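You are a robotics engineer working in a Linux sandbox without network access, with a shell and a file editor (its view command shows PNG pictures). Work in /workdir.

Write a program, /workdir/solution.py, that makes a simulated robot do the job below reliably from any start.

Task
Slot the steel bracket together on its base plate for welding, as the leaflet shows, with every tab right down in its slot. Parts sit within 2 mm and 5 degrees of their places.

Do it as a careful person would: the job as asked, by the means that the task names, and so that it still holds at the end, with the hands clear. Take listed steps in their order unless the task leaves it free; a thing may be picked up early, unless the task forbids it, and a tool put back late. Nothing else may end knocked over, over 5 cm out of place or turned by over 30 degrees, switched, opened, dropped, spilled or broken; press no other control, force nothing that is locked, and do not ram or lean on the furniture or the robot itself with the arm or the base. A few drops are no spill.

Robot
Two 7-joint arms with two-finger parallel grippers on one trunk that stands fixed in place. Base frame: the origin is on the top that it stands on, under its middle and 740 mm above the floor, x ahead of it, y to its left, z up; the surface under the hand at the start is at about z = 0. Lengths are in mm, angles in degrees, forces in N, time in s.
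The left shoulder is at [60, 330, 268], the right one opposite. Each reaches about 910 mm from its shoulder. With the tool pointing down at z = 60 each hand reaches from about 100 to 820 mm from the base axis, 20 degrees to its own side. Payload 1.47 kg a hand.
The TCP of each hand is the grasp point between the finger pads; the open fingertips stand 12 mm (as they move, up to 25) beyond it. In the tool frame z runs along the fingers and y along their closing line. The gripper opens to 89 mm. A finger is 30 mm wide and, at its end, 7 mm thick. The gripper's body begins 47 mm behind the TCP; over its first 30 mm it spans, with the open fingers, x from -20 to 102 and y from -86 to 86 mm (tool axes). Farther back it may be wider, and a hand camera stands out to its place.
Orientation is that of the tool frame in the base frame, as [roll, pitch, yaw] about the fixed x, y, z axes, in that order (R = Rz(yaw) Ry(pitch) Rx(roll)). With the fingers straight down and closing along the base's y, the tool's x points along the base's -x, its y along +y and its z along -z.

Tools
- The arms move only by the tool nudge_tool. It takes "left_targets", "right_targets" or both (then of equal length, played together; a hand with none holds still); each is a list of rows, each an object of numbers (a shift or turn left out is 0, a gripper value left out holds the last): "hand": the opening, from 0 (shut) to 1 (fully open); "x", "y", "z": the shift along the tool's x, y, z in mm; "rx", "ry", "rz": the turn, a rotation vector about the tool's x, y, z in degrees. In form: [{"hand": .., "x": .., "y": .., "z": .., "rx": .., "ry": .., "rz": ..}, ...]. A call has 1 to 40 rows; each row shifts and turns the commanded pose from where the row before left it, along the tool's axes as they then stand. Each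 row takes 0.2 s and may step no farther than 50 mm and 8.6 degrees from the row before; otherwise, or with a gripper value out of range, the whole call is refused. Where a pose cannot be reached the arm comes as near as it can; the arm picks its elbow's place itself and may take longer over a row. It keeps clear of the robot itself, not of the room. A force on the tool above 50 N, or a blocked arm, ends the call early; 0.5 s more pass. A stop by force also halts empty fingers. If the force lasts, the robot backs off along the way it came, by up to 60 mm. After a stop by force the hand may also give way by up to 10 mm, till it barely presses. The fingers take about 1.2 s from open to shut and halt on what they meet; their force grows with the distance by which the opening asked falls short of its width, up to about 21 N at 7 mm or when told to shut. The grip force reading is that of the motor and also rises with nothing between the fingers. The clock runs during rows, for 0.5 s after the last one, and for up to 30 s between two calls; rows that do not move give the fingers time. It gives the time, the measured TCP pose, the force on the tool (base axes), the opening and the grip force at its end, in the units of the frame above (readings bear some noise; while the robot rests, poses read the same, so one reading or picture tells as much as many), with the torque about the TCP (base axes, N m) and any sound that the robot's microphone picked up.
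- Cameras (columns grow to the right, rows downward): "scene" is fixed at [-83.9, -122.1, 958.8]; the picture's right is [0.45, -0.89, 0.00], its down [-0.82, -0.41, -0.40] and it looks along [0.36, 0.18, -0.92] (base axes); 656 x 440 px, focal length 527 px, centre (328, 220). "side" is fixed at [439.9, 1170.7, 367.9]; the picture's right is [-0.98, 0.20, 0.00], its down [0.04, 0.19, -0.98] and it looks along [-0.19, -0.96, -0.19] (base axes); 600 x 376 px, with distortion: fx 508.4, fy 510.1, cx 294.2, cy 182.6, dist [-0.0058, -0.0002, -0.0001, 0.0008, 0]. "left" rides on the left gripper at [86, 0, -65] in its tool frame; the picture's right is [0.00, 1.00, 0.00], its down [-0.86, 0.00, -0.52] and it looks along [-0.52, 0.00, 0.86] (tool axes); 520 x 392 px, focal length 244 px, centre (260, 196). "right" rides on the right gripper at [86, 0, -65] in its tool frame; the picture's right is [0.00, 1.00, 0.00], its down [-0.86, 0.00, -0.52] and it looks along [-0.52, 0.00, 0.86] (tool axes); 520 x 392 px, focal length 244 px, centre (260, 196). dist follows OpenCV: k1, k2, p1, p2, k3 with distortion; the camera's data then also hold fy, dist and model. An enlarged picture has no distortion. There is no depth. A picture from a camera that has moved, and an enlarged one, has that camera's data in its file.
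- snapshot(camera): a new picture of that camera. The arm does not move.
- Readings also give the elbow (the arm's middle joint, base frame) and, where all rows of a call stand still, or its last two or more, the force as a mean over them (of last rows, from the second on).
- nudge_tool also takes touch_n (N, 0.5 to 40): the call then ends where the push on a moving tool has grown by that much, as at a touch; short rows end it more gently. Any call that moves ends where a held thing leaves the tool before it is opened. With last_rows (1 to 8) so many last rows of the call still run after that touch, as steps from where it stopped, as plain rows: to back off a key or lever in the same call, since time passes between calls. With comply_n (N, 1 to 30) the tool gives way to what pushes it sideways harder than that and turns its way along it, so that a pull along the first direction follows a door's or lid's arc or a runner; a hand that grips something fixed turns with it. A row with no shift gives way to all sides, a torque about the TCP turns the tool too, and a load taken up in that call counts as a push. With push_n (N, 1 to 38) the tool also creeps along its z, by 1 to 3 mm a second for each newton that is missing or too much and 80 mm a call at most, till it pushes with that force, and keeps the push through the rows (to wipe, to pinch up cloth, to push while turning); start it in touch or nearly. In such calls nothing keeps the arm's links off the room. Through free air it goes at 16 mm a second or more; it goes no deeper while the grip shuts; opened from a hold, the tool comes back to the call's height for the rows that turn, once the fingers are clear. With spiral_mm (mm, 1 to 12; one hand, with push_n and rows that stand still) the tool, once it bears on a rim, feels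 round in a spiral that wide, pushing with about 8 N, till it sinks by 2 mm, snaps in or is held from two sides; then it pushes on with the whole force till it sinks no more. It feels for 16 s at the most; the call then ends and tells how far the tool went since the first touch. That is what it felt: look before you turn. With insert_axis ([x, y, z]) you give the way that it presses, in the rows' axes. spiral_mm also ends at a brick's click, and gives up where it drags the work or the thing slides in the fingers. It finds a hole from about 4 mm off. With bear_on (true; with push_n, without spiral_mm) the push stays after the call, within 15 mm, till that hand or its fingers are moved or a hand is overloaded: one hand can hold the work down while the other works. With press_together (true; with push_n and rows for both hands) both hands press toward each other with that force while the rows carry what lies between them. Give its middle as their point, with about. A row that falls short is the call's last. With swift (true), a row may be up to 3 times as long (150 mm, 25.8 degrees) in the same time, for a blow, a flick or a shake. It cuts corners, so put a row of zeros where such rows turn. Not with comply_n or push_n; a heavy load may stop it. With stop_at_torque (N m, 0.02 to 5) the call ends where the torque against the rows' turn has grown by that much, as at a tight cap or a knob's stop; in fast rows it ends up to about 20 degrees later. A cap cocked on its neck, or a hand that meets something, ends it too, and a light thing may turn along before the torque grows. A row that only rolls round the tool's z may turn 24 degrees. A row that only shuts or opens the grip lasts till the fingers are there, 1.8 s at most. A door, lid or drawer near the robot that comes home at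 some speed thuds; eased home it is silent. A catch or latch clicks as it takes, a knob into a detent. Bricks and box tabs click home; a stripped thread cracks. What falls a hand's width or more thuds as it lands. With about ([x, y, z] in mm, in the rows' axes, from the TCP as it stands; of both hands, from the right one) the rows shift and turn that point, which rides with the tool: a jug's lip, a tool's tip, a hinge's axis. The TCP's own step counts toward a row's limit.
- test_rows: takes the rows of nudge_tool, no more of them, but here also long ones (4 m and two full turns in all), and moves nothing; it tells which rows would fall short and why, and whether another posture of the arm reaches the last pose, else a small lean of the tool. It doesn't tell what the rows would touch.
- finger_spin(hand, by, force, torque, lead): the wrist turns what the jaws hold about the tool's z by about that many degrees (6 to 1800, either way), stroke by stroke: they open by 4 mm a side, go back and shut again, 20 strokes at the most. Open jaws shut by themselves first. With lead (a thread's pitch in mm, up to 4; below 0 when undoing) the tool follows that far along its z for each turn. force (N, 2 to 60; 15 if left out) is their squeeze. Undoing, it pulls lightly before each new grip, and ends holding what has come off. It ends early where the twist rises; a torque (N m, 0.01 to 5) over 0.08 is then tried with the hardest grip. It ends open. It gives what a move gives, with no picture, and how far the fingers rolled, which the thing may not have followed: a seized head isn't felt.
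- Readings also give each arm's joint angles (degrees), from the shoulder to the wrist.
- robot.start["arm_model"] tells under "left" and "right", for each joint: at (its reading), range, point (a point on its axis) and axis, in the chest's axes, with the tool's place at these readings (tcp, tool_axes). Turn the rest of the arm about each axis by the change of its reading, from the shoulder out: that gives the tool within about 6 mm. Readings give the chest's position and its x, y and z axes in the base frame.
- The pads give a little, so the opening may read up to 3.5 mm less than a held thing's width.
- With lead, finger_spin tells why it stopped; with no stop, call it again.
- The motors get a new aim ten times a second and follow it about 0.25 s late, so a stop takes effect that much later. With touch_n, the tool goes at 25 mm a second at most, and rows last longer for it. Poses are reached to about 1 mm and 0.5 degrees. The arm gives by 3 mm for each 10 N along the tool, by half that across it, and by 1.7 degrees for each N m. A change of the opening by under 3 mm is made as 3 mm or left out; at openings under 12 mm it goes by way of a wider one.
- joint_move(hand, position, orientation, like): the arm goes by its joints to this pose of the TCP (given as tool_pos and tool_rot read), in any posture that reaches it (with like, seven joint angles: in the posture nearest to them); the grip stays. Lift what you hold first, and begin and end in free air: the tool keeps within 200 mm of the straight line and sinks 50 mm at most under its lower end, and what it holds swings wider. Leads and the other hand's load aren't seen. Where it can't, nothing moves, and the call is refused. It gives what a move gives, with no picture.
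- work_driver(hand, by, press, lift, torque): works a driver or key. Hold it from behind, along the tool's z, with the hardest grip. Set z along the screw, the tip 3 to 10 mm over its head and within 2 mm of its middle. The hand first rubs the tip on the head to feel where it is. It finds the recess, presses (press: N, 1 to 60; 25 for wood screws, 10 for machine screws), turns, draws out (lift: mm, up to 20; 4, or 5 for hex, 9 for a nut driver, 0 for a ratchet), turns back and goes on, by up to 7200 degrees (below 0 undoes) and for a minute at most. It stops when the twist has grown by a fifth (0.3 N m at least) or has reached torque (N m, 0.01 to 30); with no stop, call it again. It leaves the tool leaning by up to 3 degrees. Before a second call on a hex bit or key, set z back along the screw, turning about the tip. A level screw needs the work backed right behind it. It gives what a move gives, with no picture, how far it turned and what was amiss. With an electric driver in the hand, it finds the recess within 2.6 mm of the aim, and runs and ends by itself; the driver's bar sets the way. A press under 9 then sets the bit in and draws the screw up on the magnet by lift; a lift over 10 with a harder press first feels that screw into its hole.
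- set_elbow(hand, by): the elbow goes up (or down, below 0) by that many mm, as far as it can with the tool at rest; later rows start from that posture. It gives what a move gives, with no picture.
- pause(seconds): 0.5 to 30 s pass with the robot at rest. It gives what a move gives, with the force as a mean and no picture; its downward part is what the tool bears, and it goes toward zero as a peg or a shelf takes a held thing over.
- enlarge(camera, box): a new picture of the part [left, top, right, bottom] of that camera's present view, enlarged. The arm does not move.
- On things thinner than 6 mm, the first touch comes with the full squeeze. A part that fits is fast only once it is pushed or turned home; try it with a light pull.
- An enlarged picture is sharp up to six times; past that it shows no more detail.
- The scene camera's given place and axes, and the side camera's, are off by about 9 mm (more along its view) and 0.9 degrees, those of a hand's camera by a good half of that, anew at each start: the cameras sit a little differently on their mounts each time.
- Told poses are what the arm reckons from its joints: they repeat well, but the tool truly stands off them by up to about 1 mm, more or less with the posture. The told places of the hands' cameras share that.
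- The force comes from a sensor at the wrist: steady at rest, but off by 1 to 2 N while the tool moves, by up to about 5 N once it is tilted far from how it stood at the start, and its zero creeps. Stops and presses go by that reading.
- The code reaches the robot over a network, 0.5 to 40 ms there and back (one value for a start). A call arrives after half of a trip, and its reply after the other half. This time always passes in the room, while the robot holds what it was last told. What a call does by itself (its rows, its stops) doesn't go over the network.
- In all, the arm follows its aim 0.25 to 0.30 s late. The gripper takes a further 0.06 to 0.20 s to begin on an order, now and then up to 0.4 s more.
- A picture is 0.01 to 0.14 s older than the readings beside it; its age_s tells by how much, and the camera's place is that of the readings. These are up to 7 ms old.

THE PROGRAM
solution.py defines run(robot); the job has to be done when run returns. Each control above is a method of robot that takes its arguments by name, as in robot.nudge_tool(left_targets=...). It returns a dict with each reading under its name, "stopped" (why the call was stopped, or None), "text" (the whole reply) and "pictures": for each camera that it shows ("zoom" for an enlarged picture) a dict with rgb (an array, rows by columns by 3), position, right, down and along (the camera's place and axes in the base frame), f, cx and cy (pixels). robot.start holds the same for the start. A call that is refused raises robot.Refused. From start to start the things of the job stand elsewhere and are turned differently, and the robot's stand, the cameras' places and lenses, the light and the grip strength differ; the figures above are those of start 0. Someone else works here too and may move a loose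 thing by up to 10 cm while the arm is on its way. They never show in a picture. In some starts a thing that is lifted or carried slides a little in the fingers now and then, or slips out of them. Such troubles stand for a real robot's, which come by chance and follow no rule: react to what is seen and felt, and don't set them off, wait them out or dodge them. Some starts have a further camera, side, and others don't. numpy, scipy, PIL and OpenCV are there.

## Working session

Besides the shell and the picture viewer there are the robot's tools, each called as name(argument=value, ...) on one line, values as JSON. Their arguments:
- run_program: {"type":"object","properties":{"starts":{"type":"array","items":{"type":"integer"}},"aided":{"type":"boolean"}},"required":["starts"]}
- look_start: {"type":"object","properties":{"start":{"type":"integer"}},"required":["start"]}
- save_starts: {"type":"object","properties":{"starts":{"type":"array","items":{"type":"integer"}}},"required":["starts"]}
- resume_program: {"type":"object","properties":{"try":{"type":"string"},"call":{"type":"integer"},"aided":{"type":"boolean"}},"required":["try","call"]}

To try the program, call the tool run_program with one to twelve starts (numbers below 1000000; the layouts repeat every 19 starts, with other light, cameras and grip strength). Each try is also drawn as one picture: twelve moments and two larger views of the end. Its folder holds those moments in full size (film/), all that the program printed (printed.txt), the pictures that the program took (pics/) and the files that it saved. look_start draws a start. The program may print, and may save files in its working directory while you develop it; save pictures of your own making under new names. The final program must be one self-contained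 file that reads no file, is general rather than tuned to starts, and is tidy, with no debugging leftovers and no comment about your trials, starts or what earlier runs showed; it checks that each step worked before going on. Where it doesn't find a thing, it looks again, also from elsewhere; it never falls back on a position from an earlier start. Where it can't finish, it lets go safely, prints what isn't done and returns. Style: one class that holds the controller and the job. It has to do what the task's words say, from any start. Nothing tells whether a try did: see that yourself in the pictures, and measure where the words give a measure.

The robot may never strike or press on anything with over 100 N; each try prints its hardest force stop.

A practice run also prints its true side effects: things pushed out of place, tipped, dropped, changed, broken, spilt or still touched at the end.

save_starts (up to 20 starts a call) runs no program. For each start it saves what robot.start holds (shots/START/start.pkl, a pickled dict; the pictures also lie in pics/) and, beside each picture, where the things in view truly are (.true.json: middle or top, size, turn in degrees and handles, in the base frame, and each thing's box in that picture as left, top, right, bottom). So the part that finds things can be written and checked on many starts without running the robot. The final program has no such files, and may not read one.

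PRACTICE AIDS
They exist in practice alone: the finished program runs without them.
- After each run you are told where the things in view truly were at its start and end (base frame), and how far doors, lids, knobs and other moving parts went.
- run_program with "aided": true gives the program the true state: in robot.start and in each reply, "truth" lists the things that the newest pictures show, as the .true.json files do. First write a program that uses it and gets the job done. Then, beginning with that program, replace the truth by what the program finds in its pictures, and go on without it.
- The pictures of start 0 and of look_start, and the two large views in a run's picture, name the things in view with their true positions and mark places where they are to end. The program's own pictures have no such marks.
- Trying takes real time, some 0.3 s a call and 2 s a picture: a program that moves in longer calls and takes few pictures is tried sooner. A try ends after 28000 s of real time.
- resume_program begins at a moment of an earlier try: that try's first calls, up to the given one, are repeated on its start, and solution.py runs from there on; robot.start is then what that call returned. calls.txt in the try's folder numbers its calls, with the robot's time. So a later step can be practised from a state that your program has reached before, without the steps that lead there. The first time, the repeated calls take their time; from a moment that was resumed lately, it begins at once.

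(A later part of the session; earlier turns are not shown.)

```bash
cd /workdir && sed -n 400,720p solution.py
```

```text
def blinded(view, bodies):
    """The view without what these convex bodies cover."""
    clear = view.clear.copy()
    for corners in bodies:
        depths = apply(inv(view.camera), corners)[:, 2] - 10
        ahead, behind = np.flatnonzero(depths > 0), np.flatnonzero(depths <= 0)
        cuts = [corners[a] + (corners[b] - corners[a]) * depths[a] / (depths[a] - depths[b])
                for a, b in product(ahead, behind)]
        if len(ahead):
            pixels = project(view, [*corners[ahead], *cuts])
            cv2.fillConvexPoly(clear, cv2.convexHull(np.round(pixels).astype(np.int32)), 0)
    return SimpleNamespace(**{**vars(view), "clear": clear})


def project(view, points):
    seen = apply(inv(view.camera), points)
    return view.centre + view.f * seen[..., :2] / np.maximum(seen[..., 2:], 5.0)


def sample(image, pixels, how=cv2.INTER_LINEAR):
    grid = pixels if pixels.ndim == 3 else pixels[None]
    values = cv2.remap(image, grid.astype(np.float32), None, how)
    return values if pixels.ndim == 3 else values[0]


def edge_field(rgb, blur=0.9):
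    """Per pixel, the direction across the nearest edge as a vector of twice its angle, of length 1 when clear."""
    smooth = cv2.GaussianBlur(rgb, (0, 0), blur)
    gx, gy = cv2.Sobel(smooth, -1, 1, 0) / 8, cv2.Sobel(smooth, -1, 0, 1) / 8
    xx, yy, xy = (cv2.GaussianBlur((a * b).sum(2), (0, 0), 0.7) for a, b in ((gx, gx), (gy, gy), (gx, gy)))
    power = xx + yy
    return np.dstack([xx - yy, 2 * xy]) / (power + 6 * np.median(power[power > 0]) + 4)[..., None]


def doubled(normals):
    return np.stack([normals[..., 0] ** 2 - normals[..., 1] ** 2, 2 * normals[..., 0] * normals[..., 1]], -1)


def outline(view, part, T, others=(), above=-np.inf):
    """The part's edge points in the picture: their indices, their pixels and the normals across the edges."""
    keep = visible(part, T, view.camera[:3, 3], others, above)
    if len(keep) == 0:
        return keep, np.zeros((0, 2)), np.zeros((0, 2))
    pixels = project(view, apply(T, part.points[keep]))
    along = project(view, apply(T, part.points[keep] + 0.1 * part.tangents[keep])) - pixels
    length = np.linalg.norm(along, axis=1)
    good = (sample(view.clear, pixels, cv2.INTER_NEAREST) > 0) & (length > 0.3 * np.median(length))
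    return keep[good], pixels[good], along[good, ::-1] * (1, -1) / length[good, None]


def support(views, part, T, others=(), above=-np.inf, least=0.08):
    """How well the pictures bear out the part at T: near 1 with every edge there, near 0 with none.

    Edges of the rarer direction count for half, however few they are. least is the share of the part's edges
    that has to be in sight for a full score.
    """
    total = count = 0
    for view in views:
        keep, pixels, normals = outline(view, part, T, others, above)
        if len(keep):
            found = (sample(view.field, pixels) * doubled(normals)).sum(1)
            weights = (normals @ np.linalg.eigh(normals.T @ normals)[1]) ** 2
            total += len(keep) * np.mean(found @ weights / (weights.sum(0) + 0.5))
            count += len(keep)
    return float(total / max(count, least * part.sharp.sum()))


def edges_across(view, pixels, normals, reach):
    """Offsets and strengths of the four clearest colour steps along each normal."""
    offsets = np.arange(-np.ceil(reach) - 3, np.ceil(reach) + 3.1, 0.5)
    strip = pixels[:, None] + offsets[:, None] * normals[:, None]
    strip = np.clip(strip, 2, np.array(view.clear.shape[::-1]) - 3)
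    profile = np.mean([sample(view.rgb, strip + s * normals[:, None, ::-1] * (1, -1)) for s in range(-2, 3)], 0)
    slope = np.linalg.norm(gaussian_filter1d(profile, 1.6, axis=1, order=1, mode="nearest"), axis=2) * 2
    before, here, after = slope[:, :-2], slope[:, 1:-1], slope[:, 2:]
    noise = float(np.clip(np.percentile(slope, 20), 0.4, 1.2))
    peak = (here > before) & (here >= after) & (here > 2.5 * noise) & (np.abs(offsets[1:-1]) <= reach)
    place = offsets[1:-1] + np.clip(0.25 * (before - after) / np.minimum(before - 2 * here + after, -1e-6), -1, 1)
    strength = np.where(peak, here, 0)
    strength /= strength + 0.35 * strength.max(1, keepdims=True) + 4 * noise
    best = np.argsort(-strength, 1)[:, :4]
    return np.take_along_axis(place, best, 1), np.take_along_axis(strength, best, 1)


def fit(views, part, guess, slack, reach, others=(), above=-np.inf, start=None):
    """Moves the part's model onto the edges in the pictures.

    slack is how far the guess may be off along and about the part's axes, reach how far an edge is looked for.
    """
    slack = np.array(slack, float)
    shift = np.zeros(6) if start is None else untwist(inv(guess) @ start)
    for span in (reach, reach / 2, reach / 4, 0, 0):
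        T, rows = guess @ twist(shift), []
        for view in views:
            keep, pixels, normals = outline(view, part, T, others, above)
            if len(keep) == 0:
                continue
            width = max(span * view.f / np.linalg.norm(T[:3, 3] - view.camera[:3, 3]), 2.5)
            slope = [((project(view, apply(guess @ twist(shift + 0.01 * e), part.points[keep])) - pixels)
                      * normals).sum(1) / 0.01 for e in np.eye(6)]
            rows.append((np.transpose(slope), np.full(len(keep), width), *edges_across(view, pixels, normals, width)))
        if not rows:
            break
        slope, widths, places, strengths = (np.concatenate(column) for column in zip(*rows))
        step = np.zeros(6)
        for narrow in np.repeat([0.6, 0.45, 0.33, 0.25], 3):
            sigma = (widths * narrow)[:, None]
            miss = places - (slope @ step)[:, None]
            pull = strengths * np.exp(-0.5 * (miss / sigma) ** 2)
            pull /= (pull.sum(1, keepdims=True) + 0.15) * 4 * sigma ** 2
            step += np.linalg.solve(slope.T @ (slope * pull.sum(1)[:, None]) + np.diag(slack ** -2),
                                    slope.T @ (pull * miss).sum(1) - (shift + step) / slack ** 2)
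        shift += step
    return guess @ twist(shift)


def from_above(view, area, z, cell):
    """The picture as seen from straight above on the plane at height z, and where it is valid."""
    xs, ys = np.arange(area[0], area[1], cell), np.arange(area[2], area[3], cell)
    pixels = project(view, np.stack([*np.meshgrid(xs, ys), np.full((len(ys), len(xs)), z)], -1))
    scale = cell * view.f / max(view.camera[2, 3] - z, 50)
    rgb = cv2.GaussianBlur(view.rgb, (0, 0), 0.35 * scale) if scale > 1.5 else view.rgb
    return sample(rgb, pixels), sample(view.clear, pixels, cv2.INTER_NEAREST)


def candidates(views, part, rest, area, most, cell=1.25):
    """The likeliest poses of a part that rests in the area (x from, to, y from, to), by its level top edges."""
    upward = np.maximum(part.faces[0][:, 2], part.faces[1][:, 2]) > 0.99
    tops = np.flatnonzero(upward & (np.abs(part.tangents[:, 2]) < 0.01) & part.sharp)
    heights = np.round(part.points[tops, 2], 1)
    layers = []
    for height in np.unique(heights):
        total, seen = 0, 0
        for view in views:
            rgb, valid = from_above(view, area, rest + height, cell)
            valid = cv2.erode(valid, np.ones((5, 5), np.uint8))[..., None].astype(np.float32)
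            if valid.any():
                total, seen = total + edge_field(rgb, 0.7) * valid, seen + valid
        if np.ndim(total):
            layers.append((tops[heights == height], total / np.maximum(seen, 1)))
    if not layers:
        return []
    half = int(np.linalg.norm(part.points[tops, :2], axis=1).max() / cell) + 2
    yaws, scores = np.arange(0, 180, part.turn_step), []
    for yaw in yaws:
        turn, score = posed(yaw=yaw), 0
        for members, field in layers:
            column, row = (np.round(apply(turn, part.points[members])[:, :2] / cell).astype(int) + half).T
            wanted = -doubled(apply(turn, part.tangents[members]))
            for channel in (0, 1):
                kernel = np.zeros((2 * half + 1, 2 * half + 1), np.float32)
                np.add.at(kernel, (row, column), wanted[:, channel])
                score = score + cv2.filter2D(field[..., channel], -1, kernel, borderType=cv2.BORDER_CONSTANT)
        scores.append(score)
    best, turns = np.max(scores, 0), np.argmax(scores, 0)
    rows, columns = np.nonzero(best == maximum_filter(best, 7))
    order = np.argsort(-best[rows, columns])[:most]
    return [posed((area[0] + c * cell, area[2] + r * cell, rest), yaw=yaws[turns[r, c]])
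            for r, c in zip(rows[order], columns[order])]


def strange_heights(views, known, area, cell):
    """A map of how high unknown things on the bench may stand: the wider they are, the higher.

    One that runs across the far side, as a leaflet on its stand does, is taken to slope up and away.
    """
    seen = bare = False
    for view in views:
        view = blinded(view, [apply(T, 1.15 * thing.corners - 0.15 * thing.middle) for thing, T in known])
        rgb, valid = from_above(view, area, 0, cell)
        hue = rgb / (rgb.sum(2, keepdims=True) + 30)
        seen = seen | (valid > 0)
        bare = bare | (valid > 0) & (np.linalg.norm(hue - np.median(hue[valid > 0], 0), axis=2) < 0.07)
    inward = cv2.distanceTransform(np.uint8(seen & ~bare), cv2.DIST_L2, 3) * cell
    _, labels, boxes, _ = cv2.connectedComponentsWithStats(np.uint8(inward > 6))
    across = (boxes[:, cv2.CC_STAT_HEIGHT] * cell > 200) & (area[0] + boxes[:, cv2.CC_STAT_LEFT] * cell > 300)
    slope = 1.4 * cell * np.cumsum(np.maximum.accumulate(across[labels], axis=1), axis=1)
    return np.clip(np.maximum(3 * (inward - 8), cv2.dilate(slope, np.ones((9, 7)))), 0, 270)


def strange_edges(view, known):
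    """For each of eight directions, the distance in pixels to the nearest edge that no known thing accounts for."""
    smooth = cv2.GaussianBlur(view.rgb, (0, 0), 1.0).astype(np.uint8)
    edges = (cv2.Canny(smooth, 8, 20, L2gradient=True) > 0) & (np.linalg.norm(view.field, axis=2) > 0.35)
    strange = view.clear.copy()
    for thing, T in known:
        radius = int(1.5 + 1.3 * view.f / np.linalg.norm(T[:3, 3] - view.camera[:3, 3]))
        for column, row in outline(view, thing, T, known)[1]:
            cv2.circle(strange, (round(column), round(row)), radius, 0, -1)
    angle = np.degrees(np.arctan2(view.field[..., 1], view.field[..., 0]))
    masks = [edges & (strange > 0) & (np.abs(wrap(angle - 45 * k)) < 45) for k in range(8)]
    return np.minimum([cv2.distanceTransform(np.uint8(~mask), cv2.DIST_L2, 3) for mask in masks], 1000)


def match(view, gaps, part, chosen, turns, middles, tolerance):
    """For many poses at once, how many of the chosen edge points fall near edges; seen edge-on, they count less."""
    to_camera, points = inv(view.camera).astype(np.float32), np.float32(part.points[chosen] - part.middle)
    turns, middles = to_camera[:3, :3] @ turns, middles @ to_camera[:3, :3].T + to_camera[:3, 3]
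    eye = -np.einsum("nij,ni->nj", turns, middles)
    a, b = (eye @ np.float32(face[chosen].T) > (points * face[chosen]).sum(1) for face in part.faces)
    x, y, z = np.moveaxis(turns @ points.T + middles[..., None], 1, 0)
    dx, dy, dz = np.moveaxis(turns @ np.float32(part.tangents[chosen].T), 1, 0)
    z = np.maximum(z, 10)
    x, y = x / z, y / z
    direction = np.rint(np.arctan2(dx - x * dz, y * dz - dy) * np.float32(8 / np.pi)).astype(np.int32) % 8
    column = np.clip(x * view.f + float(view.centre[0] + 0.5), 0, gaps.shape[2] - 1).astype(np.int32)
    row = np.clip(y * view.f + float(view.centre[1] + 0.5), 0, gaps.shape[1] - 1).astype(np.int32)
    near = np.maximum(1 - (gaps[direction, row, column] * z / (view.f * tolerance)) ** 2, 0)
    shows = a | b
    x, y = ((v - v.mean(1, keepdims=True)) * z for v in (x, y))
    breadth = np.maximum((x * x).mean(1) * (y * y).mean(1) - (x * y).mean(1) ** 2, 1) ** 0.125
    return breadth * (near * shows).sum(1) / (shows.sum(1) + 1)


def relief(known, corner, size):
    """Maps, a cell to the mm, of the least and the greatest height of the known things near each place."""
    xs = np.arange(size)
    places, heights = np.stack(np.meshgrid(corner[0] + xs, corner[1] + xs), -1), np.zeros((size, size), np.float32)
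    for thing, T in known:
        near = np.linalg.norm(places - T[:2, 3], axis=2) < thing.radius
        for level in np.arange(3, apply(T, thing.points)[:, 2].max(), 3) if near.any() else ():
            inside = distance_to(thing, T, np.c_[places[near], np.full(near.sum(), level)]) == 0
            heights[near] = np.maximum(heights[near], level * inside)
    return cv2.erode(heights, np.ones((5, 5))), cv2.dilate(heights, np.ones((9, 9))) + 3


def in_grooves(part, known, site, spread):
    """Turns and middles of a plate that stands, on any of its edges, in a rack's groove near the site."""
    turns, middles = [], []
    for (thing, T), swing, yaw in product(known, range(0, 360, 8), (0, 180)):
        turn = (T @ posed(pitch=swing, yaw=yaw))[:3, :3]
        height = GROOVE_FLOOR - np.min((part.corners - part.middle) @ turn[2])
        places = apply(T, np.reshape(list(product(range(-72, 73, 4), thing.grooves, [height])), (-1, 3)))
        middles += list(places[np.abs(places[:, :2] - site[:2]).max(1) < spread])
        turns += [turn] * (len(middles) - len(turns))
    return np.array(turns), np.array(middles)


def distinct(part, turns, middles, merit, most):
    """The poses of the highest merit that differ from each other."""
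    found = []
    for k in np.argsort(-merit)[:100]:
        T = pose(middles[k], turns[k]) @ pose(-part.middle)
        if len(found) < most and all(distance_to(part, other, apply(T, part.points)).mean() > 1.2 for other in found):
            found.append(T)
    return found


def strewn(views, part, known, site, spread):
    """The likeliest poses of a part that has fallen round the site, however it lies or leans."""
    random = np.random.default_rng(len(views))
    gaps = [strange_edges(view, known) for view in views]
    sharp = random.permutation(np.flatnonzero(part.sharp))
    corner, size = site[:2] - spread - 90, 2 * (spread + 90)
    low, high = relief(known, corner, size)

    def score(turns, middles, tolerance, chosen, looks):
        x, y, z = np.moveaxis(turns @ np.float32(part.points[chosen] - part.middle).T + middles[..., None], 1, 0)
        cells = tuple(np.clip(v - np.float32(start), 0, size - 1).astype(np.int32) for v, start in zip((y, x), corner[::-1]))
        sunk = np.clip(low[cells] - z - tolerance / 2, 0, 5).mean(1)
        aloft = np.clip((z - high[cells]).min(1) - tolerance, 0, 20)
        seen = sum(match(*pair, part, chosen, turns, middles, tolerance) for pair in zip(views[:looks], gaps))
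        return seen / (1 + sunk + aloft / 20)

    def scores(turns, middles, tolerance, points=80, looks=len(views)):
        turns, middles = np.float32(turns), np.float32(middles)
        return np.concatenate([score(turns[k:k + 4000], middles[k:k + 4000], tolerance, sharp[:points], looks)
                               for k in range(0, len(turns), 4000)])

    def jiggled(sizes):
        return Rotation.from_rotvec(random.normal(size=(len(sizes), 3)) * np.radians(sizes)[:, None])

    draws = 40 * spread ** 2 + 50000
    swings, yaws = random.uniform(0, 360, (2, draws))
    swings *= random.random(draws) < 0.25
    sides = Rotation.from_euler("yxz", np.c_[swings, 90 * random.integers(4, size=draws), yaws], degrees=True)
    turns = (jiggled(random.choice([3, 12, 35], draws)) * sides).as_matrix()
    lowest = np.min(np.float32(turns[:, 2]) @ np.float32(part.points[sharp[:40]] - part.middle).T, 1)
    floor = np.where(random.random(draws) < 0.8, random.choice([0, 0, 10, 24], draws), random.uniform(0, 85, draws))
    middles = np.c_[site[:2] + random.uniform(-spread, spread, (draws, 2)), floor - lowest]
    merit = scores(turns, middles, 7, 40, 2)
    for keep, tolerance in ((20000, 7), (3000, 6), (1500, 5), (700, 4), (300, 3), (150, 2.5), (100, 2)):
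        best = np.argsort(-merit)[:20 * keep]
        shapes = np.c_[middles[best] / 6, 4 * np.abs(turns[best, :, 2]), 4 * np.abs(turns[best, :, 0]) * (part is not BOSS)]
        best = best[np.sort(np.unique(np.round(shapes), axis=0, return_index=True)[1])][:keep]
        turns, middles = turns[best], middles[best]
        merit = scores(turns, middles, tolerance)
        for _ in range(20000 // keep - 1):
            size_of_step = tolerance * random.uniform(0.1, 0.8, len(best))
            tried = ((jiggled(size_of_step * 90 / part.radius)).as_matrix() @ turns,
                     middles + random.normal(size=(len(best), 3)) * size_of_step[:, None])
            new = scores(*tried, tolerance)
            better = new > merit
            turns[better], middles[better], merit[better] = tried[0][better], tried[1][better], new[better]
    found = distinct(part, turns, middles, merit, 12)
    turns, middles = in_grooves(part, known, site, spread)
    if len(turns) and part.pinches[0].width < 7:
        found += distinct(part, turns, middles, scores(turns, middles, 3.5), 5)
    return found


def recognise(views, part, known, site, spread, guesses):
    """The pose that the pictures bear out best for a part that has fallen round the site, with its score first."""
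    def best_of(poses):
        poses = [fit(views, part, T, (4, 4, 4, 6, 6, 6), 3, known) for T in poses]
        return max(((support(views, part, T, known, least=0.5), T) for T in poses if not overlaps(part, T, known)),
                   key=first_of, default=(0, None))

    area = np.repeat(site[:2], 2) + np.tile((-1, 1), 2) * (spread + part.radius)
    score, T = best_of([*guesses, *candidates(views, part, part.rest, area, 4),
                        *strewn(views, part, known, site, spread)])
    if T is not None:
        about = part.pinches[0].frame[:3, 3]
        score, T = best_of([T @ posed(about, *flip) @ pose(-about) for flip in ((0, 0), (180, 0), (0, 180))])
    if part is TOP and T is not None and T[2, 2] < 0:
        T = T @ posed(2 * part.middle, roll=180)
    return score, T


# ---------------------------------------------------------------- the robot
```

```bash
cd /workdir && sed -n 720,1120p solution.py
```

```text
BENCH = (30, 520, -440, 460)
MAPPED, MAP_CELL = (-40, 680, -560, 560), 4
BETWEEN_FINGERS = [70, 24, 450, 310]
COLUMNS = np.array([(0, 0), (60, 330), (60, -330)])
TRAVEL = 105
STILL = {"x": 0}


def looking_at(point, distance, yaw=180.0, lean=6.0):
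    """A tool pose, short of the bench's far side, whose camera is aimed at the point; lean is from straight above."""
    turn = posed(roll=180, yaw=yaw) @ posed(pitch=31 - lean)
    tool = pose(np.array(point) - apply(turn @ MOUNT, (0, 0, distance))) @ turn
    x, _, z = apply(tool, [(0, 0, 15), (100, 0, -65)]).T
    return pose((min(np.min(375 + z / 3 - x), 0), 0, 0)) @ tool


def backed(tool, by):
    return tool @ pose((0, 0, -by))


def as_row(step):
    return dict(zip(("x", "y", "z", "rx", "ry", "rz"), untwist(step).tolist()))


class BracketFitter:
    """Drives both arms and fits the bracket up.

    A part that leaves a hand raises InterruptedError with the place where that happened; RuntimeError ends the job.
    """

    def __init__(self, robot):
        self.robot = robot
        self.hands = [SimpleNamespace(name=name, side=side, mount=MOUNT, parked=False, load=None)
                      for name, side in (("left", 1), ("right", -1))]
        self.base = None
        self.fitted = []
        self.fixtures = []
        self.loose = []
        self.homes = {}
        self.balked = []
        self.survey_views = []
        self.heights = None
        self.rounds = count()
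        self.read(robot.start)

    # ------------------------------------------------------------ moving

    def read(self, reply):
        for hand in self.hands:
            hand.tool = posed(reply[hand.name + "_tool_pos"], *reply[hand.name + "_tool_rot"])
            hand.opening = reply[hand.name + "_grip_width"]
        return reply["stopped"]

    def heading(self, hand, T):
        """The tool's yaw, counted on without a break over the range of this hand's wrist."""
        middle = 180 + hand.side * 125
        return middle + wrap(yaw_of(T) - middle)

    def steps_along(self, hand, path, step):
        """Short steps that lead from where the tool is through the poses of the path."""
        steps, here = [], hand.tool
        for goal in path:
            start, turn = here, self.heading(hand, goal) - self.heading(hand, here)
            if abs(wrap(turn)) < 15 and apart(start, goal) < 50:
                turn = wrap(turn)
            lean = untwist(inv(posed(yaw=turn) @ start) @ goal)[3:]
            shift = goal[:3, 3] - start[:3, 3]
            pieces = int(max(np.linalg.norm(shift) / step, (abs(turn) + np.linalg.norm(lean)) / 8)) + 1
            for share in np.arange(1, pieces + 1) / pieces:
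                turned = posed(yaw=share * turn) @ start @ twist([0, 0, 0, *(share * lean)])
                there = pose(start[:3, 3] + share * shift, turned[:3, :3])
                steps.append(inv(here) @ there)
                here = there
        return steps

    def play(self, hand, rows, **options):
        """Runs the rows and tells why they were stopped, if they were."""
        stopped = None
        for first in range(0, len(rows), 40):
            stopped = self.read(self.robot.nudge_tool(**{hand.name + "_targets": rows[first:first + 40]}, **options))
            if stopped:
                break
        if stopped and "left the tool" in stopped:
            self.read(self.robot.pause(seconds=1.0))
        for holder in self.hands:
            if holder.load and holder.opening < holder.load.width - 3.7:
                site, holder.load = apply(holder.tool @ holder.load.hold, holder.load.part.middle), None
                raise InterruptedError(site)
        return stopped

    def move(self, hand, *path, step=35, spread=False, **options):
        """Leads the tool along the path and tells whether it got there; with spread, empty fingers open on the way."""
        rows = [as_row(s) for s in self.steps_along(hand, path, step)] + [STILL] * 2
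        if spread and not hand.load and hand.opening < 80:
            rows[0]["hand"] = 1.0
            rows += [STILL] * (9 - len(rows))
        hand.parked = False
        return not self.play(hand, rows, **options) and alike(hand.tool, path[-1], 4)

    def can_reach(self, hand, path):
        steps = self.steps_along(hand, path, 100)
        while len(steps) > 40:
            steps = [a @ b for a, b in zip(steps[::2], steps[1::2] + [pose()])]
        text = self.robot.test_rows(**{hand.name + "_targets": [as_row(s) for s in steps]})["text"]
        return "fall short" not in text

    def plan(self, hand, goal, onward=(), height=TRAVEL + 40):
        """A way to the goal at the height of travel that is in reach along with the poses that follow it, or None."""
        up, over = (raised(T, max(height - T[2, 3], 0)) for T in (hand.tool, goal))
        middle = [pose((280, hand.side * 100, 220), T[:3, :3]) for T in (up, goal)]
        ways = [up, over, goal], [up, *middle, goal]
        return next((way for way in ways if self.can_reach(hand, [*way, *onward])), None)

    def go_to_any(self, hand, goals, height=TRAVEL + 40):
        """Takes a hand to the first of these poses that it can get to; tells whether there was one."""
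        ways = filter(None, (self.plan(hand, goal, height=height) for goal in goals))
        return any(self.move(hand, *way, spread=True) for way in islice(ways, 3))

    def nearby(self, hand, goal):
        """The goal, and poses ever farther from it towards the middle of the hand's reach."""
        inward = np.array((330, hand.side * 130, 280)) - goal[:3, 3]
        return [pose(share * inward) @ goal for share in (0, 0.2, 0.4, 0.7, 1)]

    def go(self, hand, goal):
        """Takes an empty hand to where it is to look from, or as near there as it can get."""
        self.park(self.other(hand))
        self.go_to_any(hand, self.nearby(hand, goal))

    def other(self, hand):
        return self.hands[hand is self.hands[0]]

    def nearer(self, place):
        return self.hands[int(place[1] < 0)]

    def step_aside(self, hand):
        if not hand.parked:
            aside = posed((300, hand.side * 450, 300), roll=180, yaw=180)
            hand.parked = any(self.go_to_any(hand, [aside], height) for height in (230, TRAVEL + 30))
        return hand.parked

    def park(self, hand):
        """Takes a hand aside: if need be after the other one, or else by way of the posture that it began in."""
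        if self.step_aside(hand) or self.step_aside(self.other(hand)) and self.step_aside(hand):
            return
        self.move(hand, raised(hand.tool, max(200 - hand.tool[2, 3], 0)), touch_n=8)
        for z, out in product((260, 340), (200, 100, 320, 450)):
            with suppress(self.robot.Refused):
                self.read(self.robot.joint_move(hand=hand.name, position=[280, hand.side * out, z],
                                                orientation=[180, 0, 180],
                                                like=self.robot.start[hand.name + "_joint angles"]))
                if self.step_aside(hand):
                    return
        raise RuntimeError(f"the {hand.name} arm is caught")

    def set_opening(self, hand, opening):
        self.play(hand, [{"hand": min(opening / 88.0, 1.0)}] + [STILL] * 3)

    def press(self, hand, force, **options):
        """Bears straight down with this force."""
        return self.play(hand, [STILL] * 5, push_n=force, insert_axis=(-hand.tool[2, :3]).tolist(), **options)

    # ------------------------------------------------------------ looking

    def look(self, hand, window=None):
        """A view of the hand's camera, enlarged to the window if there is one."""
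        if window is None:
            reply = self.robot.snapshot(camera=hand.name)
            picture = reply["pictures"][hand.name]
        else:
            reply = self.robot.enlarge(camera=hand.name, box=window)
            picture = reply["pictures"]["zoom"]
        other = self.other(hand)
        blind = [apply(hand.tool, hull) for hull in finger_hulls(hand.opening, 2)]
        blind += [apply(other.tool, hull) for hull in finger_hulls(other.opening, 2) + BODY_HULLS]
        view = make_view(picture, hand.tool @ hand.mount, blind)
        return view

    def look_closely(self, hand, place, radius):
        """An enlarged view of what lies within the radius of a place."""
        picture = self.robot.start["pictures"][hand.name]
        size = np.array(picture["rgb"].shape[1::-1])
        seen = apply(inv(hand.tool @ hand.mount), place)
        seen[2] = max(seen[2], 20)
        half = size * min(picture["f"] * radius / seen[2] / size[1], 0.5)
        middle = np.clip(size / 2 + picture["f"] * seen[:2] / seen[2], half, size - half)
        return self.look(hand, np.r_[middle - half, middle + half].round().astype(int).tolist())

    def work(self):
        """The base plate and what is fitted on it, each with its pose."""
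        return [(BASE, self.base)] + [(part, self.base @ T) for part, T in self.fitted]

    def things(self):
        """All that is known to be on the bench, each with its pose."""
        return self.work() + self.fixtures + [(item.part, item.T) for item in self.loose if item.score > 0.43]

    def fit_base(self, view, guess, slack, reach, others=()):
        """How well the picture bears out the base plate near the guess, and its pose there."""
        def around(T):
            return [*others, *((part, T @ seat) for part, seat in self.fitted)]

        if self.base is not None and abs(wrap(yaw_of(guess) - yaw_of(self.base))) > 90:
            guess = guess @ posed(yaw=180)
        T = fit([view], BASE, guess, slack, reach, around(guess), BASE.cover)
        return support([view], BASE, T, around(T), BASE.cover), T

    def search_base(self, view):
        found = [self.fit_base(view, T, (4, 4, 4, 1, 1, 2), 4)
                 for T in candidates([view], BASE, BASE.rest, BENCH, 3, cell=1.5)]
        score, T = max(found, key=first_of, default=(0, None))
        return T if score > 0.45 else None

    def find_base(self, hand):
        """Looks over the bench till the base plate shows."""
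        last = [] if self.base is None else [self.base[:2, 3]]
        for x, y in (*last, (280, 40), (280, 140), (280, -100), (200, 40), (350, 40), (280, 240), (280, -220)):
            self.go(hand, looking_at((x, y, 10), 330))
            T = self.search_base(self.look(hand))
            if T is not None:
                self.base = levelled(T, BASE.rest)
                return
        raise RuntimeError("the base plate is not to be seen")

    def calibrate(self, hand):
        """Finds how the camera sits on the hand from several views of the base plate."""
        def unpack(v):
            return MOUNT @ twist(v[:6]), posed((*v[6:8], BASE.rest), yaw=v[8])

        def misses(v):
            mount, base = unpack(v)
            errors = [untwist(inv(base) @ tool @ mount @ seen) / np.repeat([0.5, 0.15], 3) for tool, seen in sights]
            return np.concatenate([*errors, v[:6] / np.repeat([6, 0.7], 3)])

        for _ in range(4):
            sights = []
            for turn, lean in ((0, 6), (55, 28), (110, 6)):
                self.go(hand, looking_at(self.base[:3, 3], 235, 180 + hand.side * turn, lean))
                view = self.look_closely(hand, self.base[:3, 3], 120)
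                T = self.search_base(view)
                if T is not None:
                    T = self.fit_base(view, T, (5, 5, 5, 2, 2, 2), 1.5)[1]
                    sights.append((hand.tool, inv(view.camera) @ T))
            if len(sights) == 3:
                result = least_squares(misses, [0] * 6 + [*self.base[:2, 3], yaw_of(self.base)])
                if np.abs(result.fun).max() < 4:
                    hand.mount, self.base = unpack(result.x)
                    return
            self.find_base(hand)
        raise RuntimeError(f"the {hand.name} camera could not be calibrated")

    def spot(self, thing, tries):
        """Where the survey seems to show such things at rest, each with its score, the likeliest first."""
        views, known, found = self.survey_views, self.things(), []
        for T in candidates(views, thing, thing.rest, BENCH, tries):
            T = fit(views, thing, T, (3, 3, 0.7, 0.5, 0.3, 3), 2.5, known, thing.cover)
            if not overlaps(thing, levelled(T, thing.rest), known):
                found.append((support(views, thing, T, known, thing.cover, least=0.3), levelled(T, thing.rest)))
        return sorted(found, key=first_of, reverse=True)

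    def survey(self):
        """Takes fresh pictures of the bench, each time from other places, and notes what stands on it."""
        x, y = ((270, 0), (200, -40), (330, 40))[next(self.rounds) % 3]
        self.survey_views, self.loose = [], []
        for hand in sorted(self.hands, key=lambda hand: hand.parked):
            for out in (120, 280):
                self.go(hand, looking_at((x, hand.side * (out + y), 0), 330))
                self.survey_views.append(self.look(hand))
        score, T = max((self.fit_base(view, self.base, (3, 3, 1, 0.2, 0.2, 1.5), 3.5) for view in self.survey_views),
                       key=first_of)
        if score < 0.45 or apart(T, self.base) > 3:
            self.find_base(hand)
        for fixture in FIXTURES:
            if all(fixture is not known for known, _ in self.fixtures):
                self.fixtures += [(fixture, T) for score, T in self.spot(fixture, 3)[:1] if score > 0.45]
        for part in PARTS:
            wanted = len(self.free_seats(part))
            for score, T in self.spot(part, 6)[:wanted + 1] if wanted else ():
                if score > 0.3 and not overlaps(part, T, self.things()):
                    self.loose.append(SimpleNamespace(part=part, T=T, score=score, views=[]))
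        self.heights = strange_heights(self.survey_views, self.things(), MAPPED, MAP_CELL)

    def confirm(self, hand, item):
        """Corrects the pose of a loose part by a close look from where the hand is; tells whether it is there."""
        part = item.part
        view = self.look_closely(hand, apply(item.T, part.middle), part.radius + 6)
        if item.views:
            T = fit([*item.views, view], part, item.T, (3, 3, 3, 3, 3, 3), 2.5, self.things())
            T = fit([view], part, T, (1, 1, 1, 0.3, 0.3, 0.3), 2, self.things())
            score = support([view], part, T, self.things())
        else:
            T = fit([view], part, item.T, (3, 3, 0.3, 0.4, 0.2, 2), 3, above=part.cover)
            score, T = support([view], part, T, above=part.cover), levelled(T, part.rest)
        if score > (0.3 if item.views else 0.55):
            item.T = T
            return True
        return False

    def find(self, part):
        """A part of this kind that is where such parts are kept, or None."""
        for item in [item for item in self.loose if item.part is part]:
            self.loose = [other for other in self.loose if other is not item]
            hand, (x, y) = self.nearer(item.T[:2, 3]), item.T[:2, 3]
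            self.go(hand, looking_at((np.clip(x, 210, 350), np.clip(y, -280, 280) * 0.85, 0), 300))
            if self.confirm(hand, item):
                self.homes[part.name] = item.T
                return item
        return None

    def look_round(self, site, distance, radius, number, views=()):
        """Adds this many close views of a site to the given ones, from as different sides as a hand can get to."""
        def cost(tool):
            likeness = np.array([view.camera[:3, 2] @ (tool @ MOUNT)[:3, 2] for view in views])
            crowding = max(200 - np.linalg.norm(COLUMNS - backed(tool, 100)[:2, 3], axis=1).min(), 0)
            return (self.awkwardness(hand, tool) + crowding / 15
                    + 25 * np.max(likeness, initial=0.7) + 2 * np.sum(likeness > 0.95))

        hand, views, start = self.nearer(site), list(views), 11 * next(self.rounds)
        self.park(self.other(hand))
        for _ in range(number):
            tools = [looking_at(site, distance, start + yaw, lean) for yaw in range(0, 360, 30) for lean in (8, 30)]
            self.go_to_any(hand, [*sorted(tools, key=cost), *self.nearby(hand, tools[6])])
            views.append(self.look_closely(hand, site, radius))
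        return views

    def search(self, part, site):
        """A part of this kind that has fallen round the site, however it lies or leans, or None."""
        site, views, known = np.array([*site[:2], 15]), [], self.things()
        seats = [self.base @ seat for seat in self.free_seats(part)]
        for number in (3, 2):
            views = self.look_round(site, 280, 140, number, views)
            score, T = recognise(views, part, known, site, 115, seats)
            if score > 0.3:
                middle = apply(T, part.middle)
                close = self.look_round(middle, 270 - min(middle[2], 40), part.radius + 20, 3)
                score, T = recognise(close, part, known, middle, 25, [T])
                if score > 0.48:
                    return SimpleNamespace(part=part, T=T, score=score, views=close)
        return None

    def locate(self, part, site):
        """The next part of this kind: the one last seen at the site if there is one, or else one from its rack."""
        item = self.find(part) if site is None else self.search(part, site)
        if item is None:
            self.survey()
            item = self.find(part)
        if item is None:
            last = self.base[:2, 3] if site is None else site[:2]
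            sites = sorted(product((130, 290, 450), range(-340, 341, 170)), key=lambda at: np.linalg.norm(at - last))
            item = next(filter(None, (self.search(part, at) for at in sites)), None)
        if item is None:
            raise RuntimeError(f"no {part.name} is to be seen")
        return item

    # ------------------------------------------------------------ picking up

    def awkwardness(self, hand, tool):
        """How badly a tool pose suits the arm and the room round the work."""
        camera_x = apply(tool, (100, 0, 0))[0]
        return (abs(self.heading(hand, tool) - 180 - hand.side * 30) / 90
                + max(130 - camera_x, camera_x - 420, 0) / 30)

    def risk(self, tool, width, opening, things):
        """How near a hand that comes in this wide open and shuts on that width gets to anything else."""
        points = np.r_[swept(tool, opening, WAY_IN), swept(tool, width, (2,))]
        gap = min(points[:, 2].min(), gap_to_things(things, points[points[:, 2] < 110]))
        cells = np.clip((points[:, 1::-1] - MAPPED[2::-2]) // MAP_CELL, 0, np.array(self.heights.shape) - 1)
        into = np.max(self.heights[tuple(cells.astype(int).T)] - points[:, 2])
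        return np.inf if gap < 1.3 else max(4 - gap, 0) / 2 + np.clip(into / 10, 0, 4)

    def ways_to_take(self, item):
        """The ways to take hold of a loose part, the best first: hand, grip, opening and the part's turn."""
        part, things, queue = item.part, self.things(), []
        for grip, turn in product(grips_of(part.name), turns_of(part)):
            tool = item.T @ turn @ grip.tool
            if lean_of(tool) < 62 and apply(tool, (0, 0, tip_length(grip.width)))[2] > -0.7:
                balked = sum(alike(tried, tool, 12) for tried in self.balked)
                cost = grip.cost + (lean_of(tool) / 25) ** 2 + 3 * (not grip.fits) + 3 * balked
                for hand in self.hands:
                    if hand.side * tool[1, 3] > -150:
                        dear = self.awkwardness(hand, tool) + max(-hand.side * tool[1, 3], 0) / 40
                        heappush(queue, (cost + dear, len(queue), hand, grip, None, turn))
        while queue:
            cost, number, hand, grip, opening, turn = heappop(queue)
            if opening is None:
                tool = item.T @ turn @ grip.tool
                risk, opening = min((self.risk(tool, grip.width, grip.width + room, things) + dear, grip.width + room)
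                                    for room, dear in ((12 + 6 * (grip.width < 10), 0), (7, 1)))
                if risk < np.inf:
                    heappush(queue, (cost + risk, number, hand, grip, opening, turn))
            elif grip.fits or any(takeovers(part, grip.tool, grip.width)):
                yield hand, grip, opening, turn

    def come_to(self, item):
        """Brings a hand over a loose part in the best way that is in reach, and gives that way, or None."""
        beyond = []
        for hand, grip, opening, turn in self.ways_to_take(item):
            tool = item.T @ turn @ grip.tool
            if not any(hand is other and alike(tried, tool, 14) for other, tried in beyond):
                self.park(self.other(hand))
                hover, *onward = self.approach(tool)
                way = self.plan(hand, hover, onward)
```

```bash
cd /workdir && sed -n 1120,1500p solution.py
```

```text
                way = self.plan(hand, hover, onward)
                if way is not None:
                    if self.move(hand, *way):
                        return hand, grip, opening, turn
                beyond.append((hand, tool))
        return None

    def approach(self, tool):
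        """The poses that lead along the fingers from the height of travel down to a grip."""
        near = backed(tool, 30)
        hover = backed(near, np.clip((TRAVEL + 20 - near[2, 3]) / -tool[2, 2], 15, 80))
        return hover, near, tool

    def grasp(self, hand, part, T, grip):
        """Shuts the fingers on the part at T; tells whether they hold it."""
        self.set_opening(hand, 0)
        if abs(hand.opening - grip.width + 0.5) > 3:
            return False
        x, _, z, _, pitch, _ = untwist(inv(hand.tool) @ T @ grip.tool)
        hold = twist([x, 0, z, 0, pitch, 0]) @ inv(grip.tool)
        hand.load = SimpleNamespace(**vars(grip), part=part, hold=hold, source=T, clearness=None)
        return True

    def pick(self, item):
        """Lifts a loose part; gives the hand that holds it, or None."""
        way = self.come_to(item)
        if way is None:
            self.drag(item)
            return None
        hand, grip, opening, turn = way
        self.set_opening(hand, opening)
        if not self.confirm(hand, item):
            return None
        hover, near, at = self.approach(item.T @ turn @ grip.tool)
        self.balked.append(at)
        if self.move(hand, hover) and self.move(hand, near, at, step=5, touch_n=6):
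            self.confirm(hand, item)
            if self.grasp(hand, item.part, item.T @ turn, grip):
                self.balked = []
                lowest = apply(item.T, item.part.points)[:, 2].min()
                self.move(hand, raised(hand.tool, max(TRAVEL - 8 - lowest, 25)), step=8)
                return hand
            self.set_opening(hand, opening)
        self.move(hand, backed(hand.tool, 15), hover, step=8)
        return None

    def ways_out(self, item):
        """The level shifts by which a loose part can slide, those that bring it into the open first."""
        def openness(shift):
            shadow = apply(item.T, item.part.points) * (1, 1, 0) + shift + (0, 0, 2)
            astray = np.linalg.norm(np.maximum(np.abs(shadow.mean(0)[:2] - (290, 0)) - (90, 250), 0))
            return gap_to_things(things, shadow) + np.linalg.norm(shift) / 10 - astray / 2

        things = self.things()
        shifts = [apply(posed(yaw=bearing), (length, 0, 0)) for bearing in range(0, 360, 20) for length in (25, 50, 75)]
        return sorted((shift for shift in shifts if not any(
            overlaps(item.part, pose(share * shift) @ item.T, things, 0.02) for share in np.linspace(0.15, 1, 6))),
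            key=openness, reverse=True)

    def drag(self, item):
        """Draws a part that cannot be taken where it lies into the open, with the shut fingertips pressed on it."""
        part, things, shifts, options = item.part, self.things(), self.ways_out(item)[:5], []
        hand, points = self.nearer(item.T[:3, 3]), apply(item.T, part.points)
        for along in (0, -0.4, 0.4):
            spot = apply(item.T, part.middle + (along * part.radius, 0, 0))
            spot[2] = np.max(points[np.linalg.norm(points[:, :2] - spot[:2], axis=1) < 16, 2], initial=spot[2] + 3)
            for (rank, shift), yaw, lean in product(enumerate(shifts), range(0, 360, 30), (0, -20)):
                tool = backed(posed(spot, 180, lean, yaw), tip_length(0))
                risk = sum(self.risk(pose(share * shift) @ tool, 0, 0, things) for share in (0, 0.5, 1))
                cost = risk + rank / 2 + abs(along) + abs(lean) / 10 + self.awkwardness(hand, tool)
                options += [(cost, tool, shift)] if risk < np.inf else []
        self.park(self.other(hand))
        for _, tool, shift in sorted(options, key=first_of):
            hover, near, at = self.approach(tool)
            way = self.plan(hand, hover, [at, pose(shift) @ at])
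            if way is not None and self.move(hand, *way):
                self.set_opening(hand, 0)
                self.move(hand, near, backed(at, -6), step=4, touch_n=3)
                self.move(hand, pose(shift) @ hand.tool, step=3, push_n=6)
                self.move(hand, backed(hand.tool, 15), pose(shift) @ hover, step=8)
                return

    def let_go(self, hand):
        width, hand.load = hand.load.width, None
        self.set_opening(hand, width + 10)
        clear = backed(hand.tool, 35)
        self.move(hand, clear, raised(clear, max(TRAVEL + 45 - clear[2, 3], 0)), step=10, touch_n=6)

    def bring(self, hand, there):
        """Carries the held part to above a tool pose, higher up if it touches; tells whether it got there."""
        self.park(self.other(hand))
        for clearance in (TRAVEL - 8, TRAVEL + 30, TRAVEL + 60):
            height = clearance + max(T[2, 3] - apply(T @ hand.load.hold, hand.load.part.corners)[:, 2].min()
                                     for T in (hand.tool, there))
            way = self.plan(hand, raised(there, height - there[2, 3]), [there], height)
            if way is None:
                return False
            self.move(hand, way[0], step=5, touch_n=20)
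            if self.move(hand, *way[1:], step=20, touch_n=5):
                return True
        return False

    def put_back(self, hand):
        """Sets the held part down where it came from, or else aside; gives the place."""
        load = hand.load
        there = load.source @ inv(load.hold)
        if not self.bring(hand, there):
            self.park(hand)
            there = raised(hand.tool, -apply(hand.tool @ load.hold, load.part.corners)[:, 2].min())
        if self.move(hand, raised(there, 20), step=5, touch_n=5):
            self.ease_down(hand, there @ load.hold, 0, 3)
        self.let_go(hand)
        return apply(there @ load.hold, load.part.middle)

    # ------------------------------------------------------------ passing a part from hand to hand

    def meetings(self, giver, taking):
        """Poses of the held part at which the other hand can come to it with this tool pose, the easiest first."""
        part, giving = giver.load.part, inv(giver.load.hold)
        across = giving[:3, 2] - taking[:3, 2]
        down = giving[:3, 2] + taking[:3, 2] - 0.05 * giving[:3, 0]
        turn = Rotation.align_vectors([(0, -giver.side, 0), (0, 0, -1)], [across, down], [100, 1])[0].as_matrix()
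        options = []
        for x, y, roll, pitch, yaw in product((240, 300), (0,), (0, -15, 15), (0, -25, 25), (0, -25, 25)):
            held = posed((x, y, 180), roll, pitch, yaw) @ pose(turn=turn) @ pose(-part.middle)
            tools = (giver, held @ giving), (self.other(giver), held @ taking)
            cost = sum(self.awkwardness(hand, tool) / 3 + (lean_of(tool) / 45) ** 2 for hand, tool in tools)
            options.append((cost + abs(yaw) / 100, held))
        return [held for _, held in sorted(options, key=first_of)]

    def meet(self, giver, taking):
        """Brings the other hand to just short of this tool pose on the held part; tells whether that worked."""
        taker = self.other(giver)
        self.park(taker)
        for held in self.meetings(giver, taking)[:12]:
            at = held @ taking
            way = self.plan(giver, held @ inv(giver.load.hold), height=190)
            if way is None or self.plan(taker, backed(at, 130), [backed(at, 60)], 0) is None:
                continue
            way = self.move(giver, *way) and self.plan(taker, backed(at, 130), [at], 0)
            if way and self.move(taker, *way, backed(at, 70)):
                return True
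            self.park(taker)
        return False

    def hand_over(self, giver):
        """Passes the held part to the other hand, in a grip that it can be fitted with; tells whether that worked."""
        load, taker = giver.load, self.other(giver)
        for skip in (0, 1, 3, 6, 10):
            options = list(islice(takeovers(load.part, inv(load.hold), load.width), skip + 1))
            if not options:
                break
            turn, grip = options[skip % len(options)]
            if not self.meet(giver, turn @ grip.tool):
                continue
            self.set_opening(taker, grip.width + 12)
            planned = giver.tool @ load.hold
            views = [self.look_closely(hand, apply(planned, load.part.middle), load.part.radius + 15)
                     for hand in (taker, giver)]
            score, T = self.fit_held(giver, views, ())
            T = fit(views[:1], load.part, T, (1, 1, 1, 0.3, 0.3, 0.3), 2)
            if score > 0.22 and alike(planned, T, 10) and self.take_over(taker, T @ turn, grip):
                return True
            self.set_opening(taker, grip.width + 12)
            self.move(taker, backed(taker.tool, 70), step=8)
        return False

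    def take_over(self, taker, T, grip):
        """Grips the part that the other hand holds at T, which then lets go; tells whether that worked."""
        giver = self.other(taker)
        load, at = giver.load, T @ grip.tool
        if not (self.move(taker, backed(at, 45)) and self.move(taker, at, step=4, touch_n=4)
                and self.grasp(taker, load.part, T, grip)):
            return False
        giver.load, taker.load.source = None, self.homes.get(load.part.name, load.source)
        self.set_opening(giver, load.width + 10)
        self.move(giver, backed(giver.tool, 70), step=8)
        self.park(giver)
        return True

    # ------------------------------------------------------------ fitting

    def watch(self, hand, place, best):
        """Sets the hand aside where its camera sees the place, if it can along the best direction."""
        def cost(tool):
            return (3 * (1 - abs(tool[:3, 0] @ best)) + max(apply(tool, (86, 0, -65))[0] - 400, 0) / 20
                    + max(230 - tool[0, 3], 0) / 60)

        tools = [looking_at((*place[:2], 105), 350, hand.side * bearing, 59) for bearing in range(30, 130, 15)]
        self.go_to_any(hand, sorted(tools, key=cost), 200)

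    def both_views(self, hand, part, T):
        """Views of a part at T from both hands, placed by the base plate; none if that is not where it was."""
        views = [self.look(hand, BETWEEN_FINGERS)]
        if not self.other(hand).parked:
            views.append(self.look_closely(self.other(hand), (T[:3, 3] + self.base[:3, 3]) / 2 + (0, 0, 15), 95))
        scores, bases = zip(*(self.fit_base(view, self.base, (3, 3, 2, 0.2, 0.2, 1.5), 3.5, [(part, T)])
                              for view in views))
        if scores[0] < 0.3 or max(scores) < 0.47:
            return []
        self.base = bases[0]
        for view, base in zip(views, bases):
            view.camera = self.base @ inv(base) @ view.camera
        return [view for view, score in zip(views, scores) if score >= 0.3]

    def fit_held(self, hand, views, others):
        """Finds how the part sits in the fingers, where it may have slid or swung; gives its score and pose."""
        def tried(drop, swing):
            pads = hand.tool @ load.pads
            down = pads[:3, :3] @ (pads[2, :3] * (-1, 0, -1))
            guess = pose(drop * down) @ pads @ posed(pitch=swing) @ inv(pads) @ hand.tool @ load.hold
            T = fit(views, load.part, guess, (3, 1.5, 3, 0.2, 2, 0.2) if load.fits else (3, 3, 3, 2, 2, 2), 3, others)
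            return support(views, load.part, T, others) * (1 if drop or swing else 1.03), T

        load = hand.load
        best = tried(0, 0)
        if load.clearness is None or best[0] < 0.85 * load.clearness:
            best = max((tried(*slide) for slide in product(range(0, 21, 4), (0, -5, 5, -11, 11))), key=first_of)
        if best[0] < 0.5:
            best = max(best, *(tried(*slide) for slide in product(range(0, 31, 6), range(-64, 65, 8))), key=first_of)
        load.clearness, load.hold = best[0], inv(hand.tool) @ best[1]
        return best

    def sight(self, hand):
        """Measures the base plate and the held part together; tells whether both showed."""
        part = hand.load.part
        views = self.both_views(hand, part, hand.tool @ hand.load.hold)
        if not views:
            return False
        score, held = self.fit_held(hand, views, self.work())
        return score > 0.3

    def over(self, hand, seat, height):
        """The tool pose that puts the held part this high over its seat."""
        return self.base @ raised(seat, height) @ inv(hand.load.hold)

    def height_over(self, hand, goal):
        return (hand.tool @ hand.load.hold)[2, 3] - goal[2, 3]

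    def line_up(self, hand, seat, height):
        for _ in range(4):
            miss = untwist(inv(self.base @ raised(seat, height)) @ hand.tool @ hand.load.hold)
            if np.linalg.norm(miss[:2]) < 0.35 and abs(miss[2]) < 1.2 and np.abs(miss[3:]).max() < 0.3:
                return
            if not self.move(hand, self.over(hand, seat, height), step=4, touch_n=5):
                return

    def ease_down(self, hand, goal, height, spiral):
        """Lowers the held part to this height over a pose, feeling for the slots; tells whether it got there."""
        def there():
            return self.height_over(hand, goal) < height + 2

        self.move(hand, raised(hand.tool, height - self.height_over(hand, goal)), step=1.5, touch_n=5)
        if there():
            return True
        self.press(hand, 7)
        if there():
            return True
        self.press(hand, 10, spiral_mm=spiral)
        return there()

    def carry(self, hand, seat):
        """Brings the held part over a seat; gives the seat as the part is turned for it, or None."""
        turns = sorted((seat @ turn for turn in turns_of(hand.load.part)),
                       key=lambda turned: self.awkwardness(hand, self.over(hand, turned, 0)))
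        return next((turned for turned in turns if self.bring(hand, self.over(hand, turned, 0))), None)

    def place(self, hand, seat):
        """Carries the held part to its seat and sets it in; tells whether it went down."""
        part = hand.load.part
        seat = self.carry(hand, seat)
        if seat is None:
            return False
        self.watch(self.other(hand), hand.tool[:3, 3], hand.tool[:3, 0 if part is BOSS else 1])
        if not self.sight(hand):
            return False
        for stage, below in zip(part.stages, [*(s + 4 for s in part.stages[1:]), 0]):
            if self.height_over(hand, self.base @ seat) < below + 2:
                continue
            for turn, spiral in ((0, 2), (0.6, 2), (-0.6, 3), (0, 4)):
                self.move(hand, self.over(hand, seat, stage + 4), step=4, touch_n=5)
                if not self.sight(hand):
                    return False
                self.line_up(hand, seat @ posed(yaw=turn), stage + 2.5)
                if self.ease_down(hand, self.base @ seat, below, spiral):
                    break
            else:
                return False
        self.press(hand, 10)
        return True

    def is_seated(self, part, seat, T):
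        return bool(np.all(np.less(off_seat(part, self.base @ seat, T), (2, 1.5, 3))))

    def shows_seated(self, views, part, seat):
        """Tells whether the views show the part right down in its seat."""
        others = [(BASE, self.base)] + [(other, self.base @ at) for other, at in self.fitted if at is not seat]
        T = fit(views, part, self.base @ seat, (2, 2, 3, 1, 2, 1), 3, others, 1)
        score = support(views, part, T, others, 1)
        return score > 0.45 and self.is_seated(part, seat, T)

    def free_seats(self, part):
        return [seat for seat in part.seats if all(seat is not taken for _, taken in self.fitted)]

    def try_fitting(self, item):
        """One go at fitting a loose part; gives the seat that it ended in, or None, and where it is now."""
        part, site = item.part, item.T[:3, 3]
        for seat in self.free_seats(part):
            if self.is_seated(part, seat, item.T):
                return seat, site
        hand = self.pick(item)
        if hand is None:
            return None, site
        if not hand.load.fits and self.hand_over(hand):
            hand = self.other(hand)
        seat = max(self.free_seats(part), key=lambda seat: hand.side * (self.base @ seat)[1, 3])
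        for _ in range(2 if hand.load.fits else 0):
            if self.place(hand, seat):
                self.let_go(hand)
                seated = self.shows_seated(self.both_views(hand, part, self.base @ seat), part, seat)
                return seat if seated else None, (self.base @ seat)[:3, 3]
            self.move(hand, raised(hand.tool, 40), step=4, touch_n=20)
            self.find_base(self.other(hand))
        return None, self.put_back(hand)

    def fit_up(self, part, site=None):
        """Fits one part of this kind, starting afresh from wherever it is after each mishap."""
        for _ in range(14):
            try:
                seat, site = self.try_fitting(self.locate(part, site))
            except InterruptedError as loss:
                seat, site = None, loss.args[0]
            if seat is not None:
                self.fitted.append((part, seat))
                return
            for hand in self.hands:
                self.park(hand)
            self.find_base(self.nearer(self.base[:2, 3]))
        raise RuntimeError(f"the {part.name} could not be fitted")

    def inspect(self):
        """Looks the whole bracket over from three sides; a part that has come out of its seat counts as not fitted."""
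        views = self.look_round(apply(self.base, (0, 0, 30)), 300, 115, 3)
        for view in views:
            base = self.fit_base(view, self.base, (3, 3, 2, 0.2, 0.2, 1.5), 3.5)[1]
            view.camera = self.base @ inv(base) @ view.camera
        self.fitted = [(part, seat) for part, seat in self.fitted if self.shows_seated(views, part, seat)]

    def withdraw(self, hand):
        """Sets down what the hand still holds and takes it clear of the work."""
        try:
            with suppress(InterruptedError):
                if hand.load:
                    self.put_back(hand)
            self.park(hand)
        except (RuntimeError, self.robot.Refused) as trouble:
            print(f"The {hand.name} hand is not clear:", trouble)

    def run(self):
        try:
            self.find_base(self.hands[0])
            for hand in self.hands:
                self.calibrate(hand)
            self.survey()
            for part in PARTS:
                for _ in part.seats:
                    self.fit_up(part)
            self.inspect()
        except (RuntimeError, self.robot.Refused) as trouble:
            print("Stopped:", trouble)
        for hand in sorted(self.hands, key=lambda hand: hand.load is not None):
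            self.withdraw(hand)
        undone = [part.name for part in PARTS for _ in self.free_seats(part)]
        print("Not done: " + ", ".join(undone) if undone else "The bracket is fitted up, every part right down.")


def run(robot):
    BracketFitter(robot).run()
```

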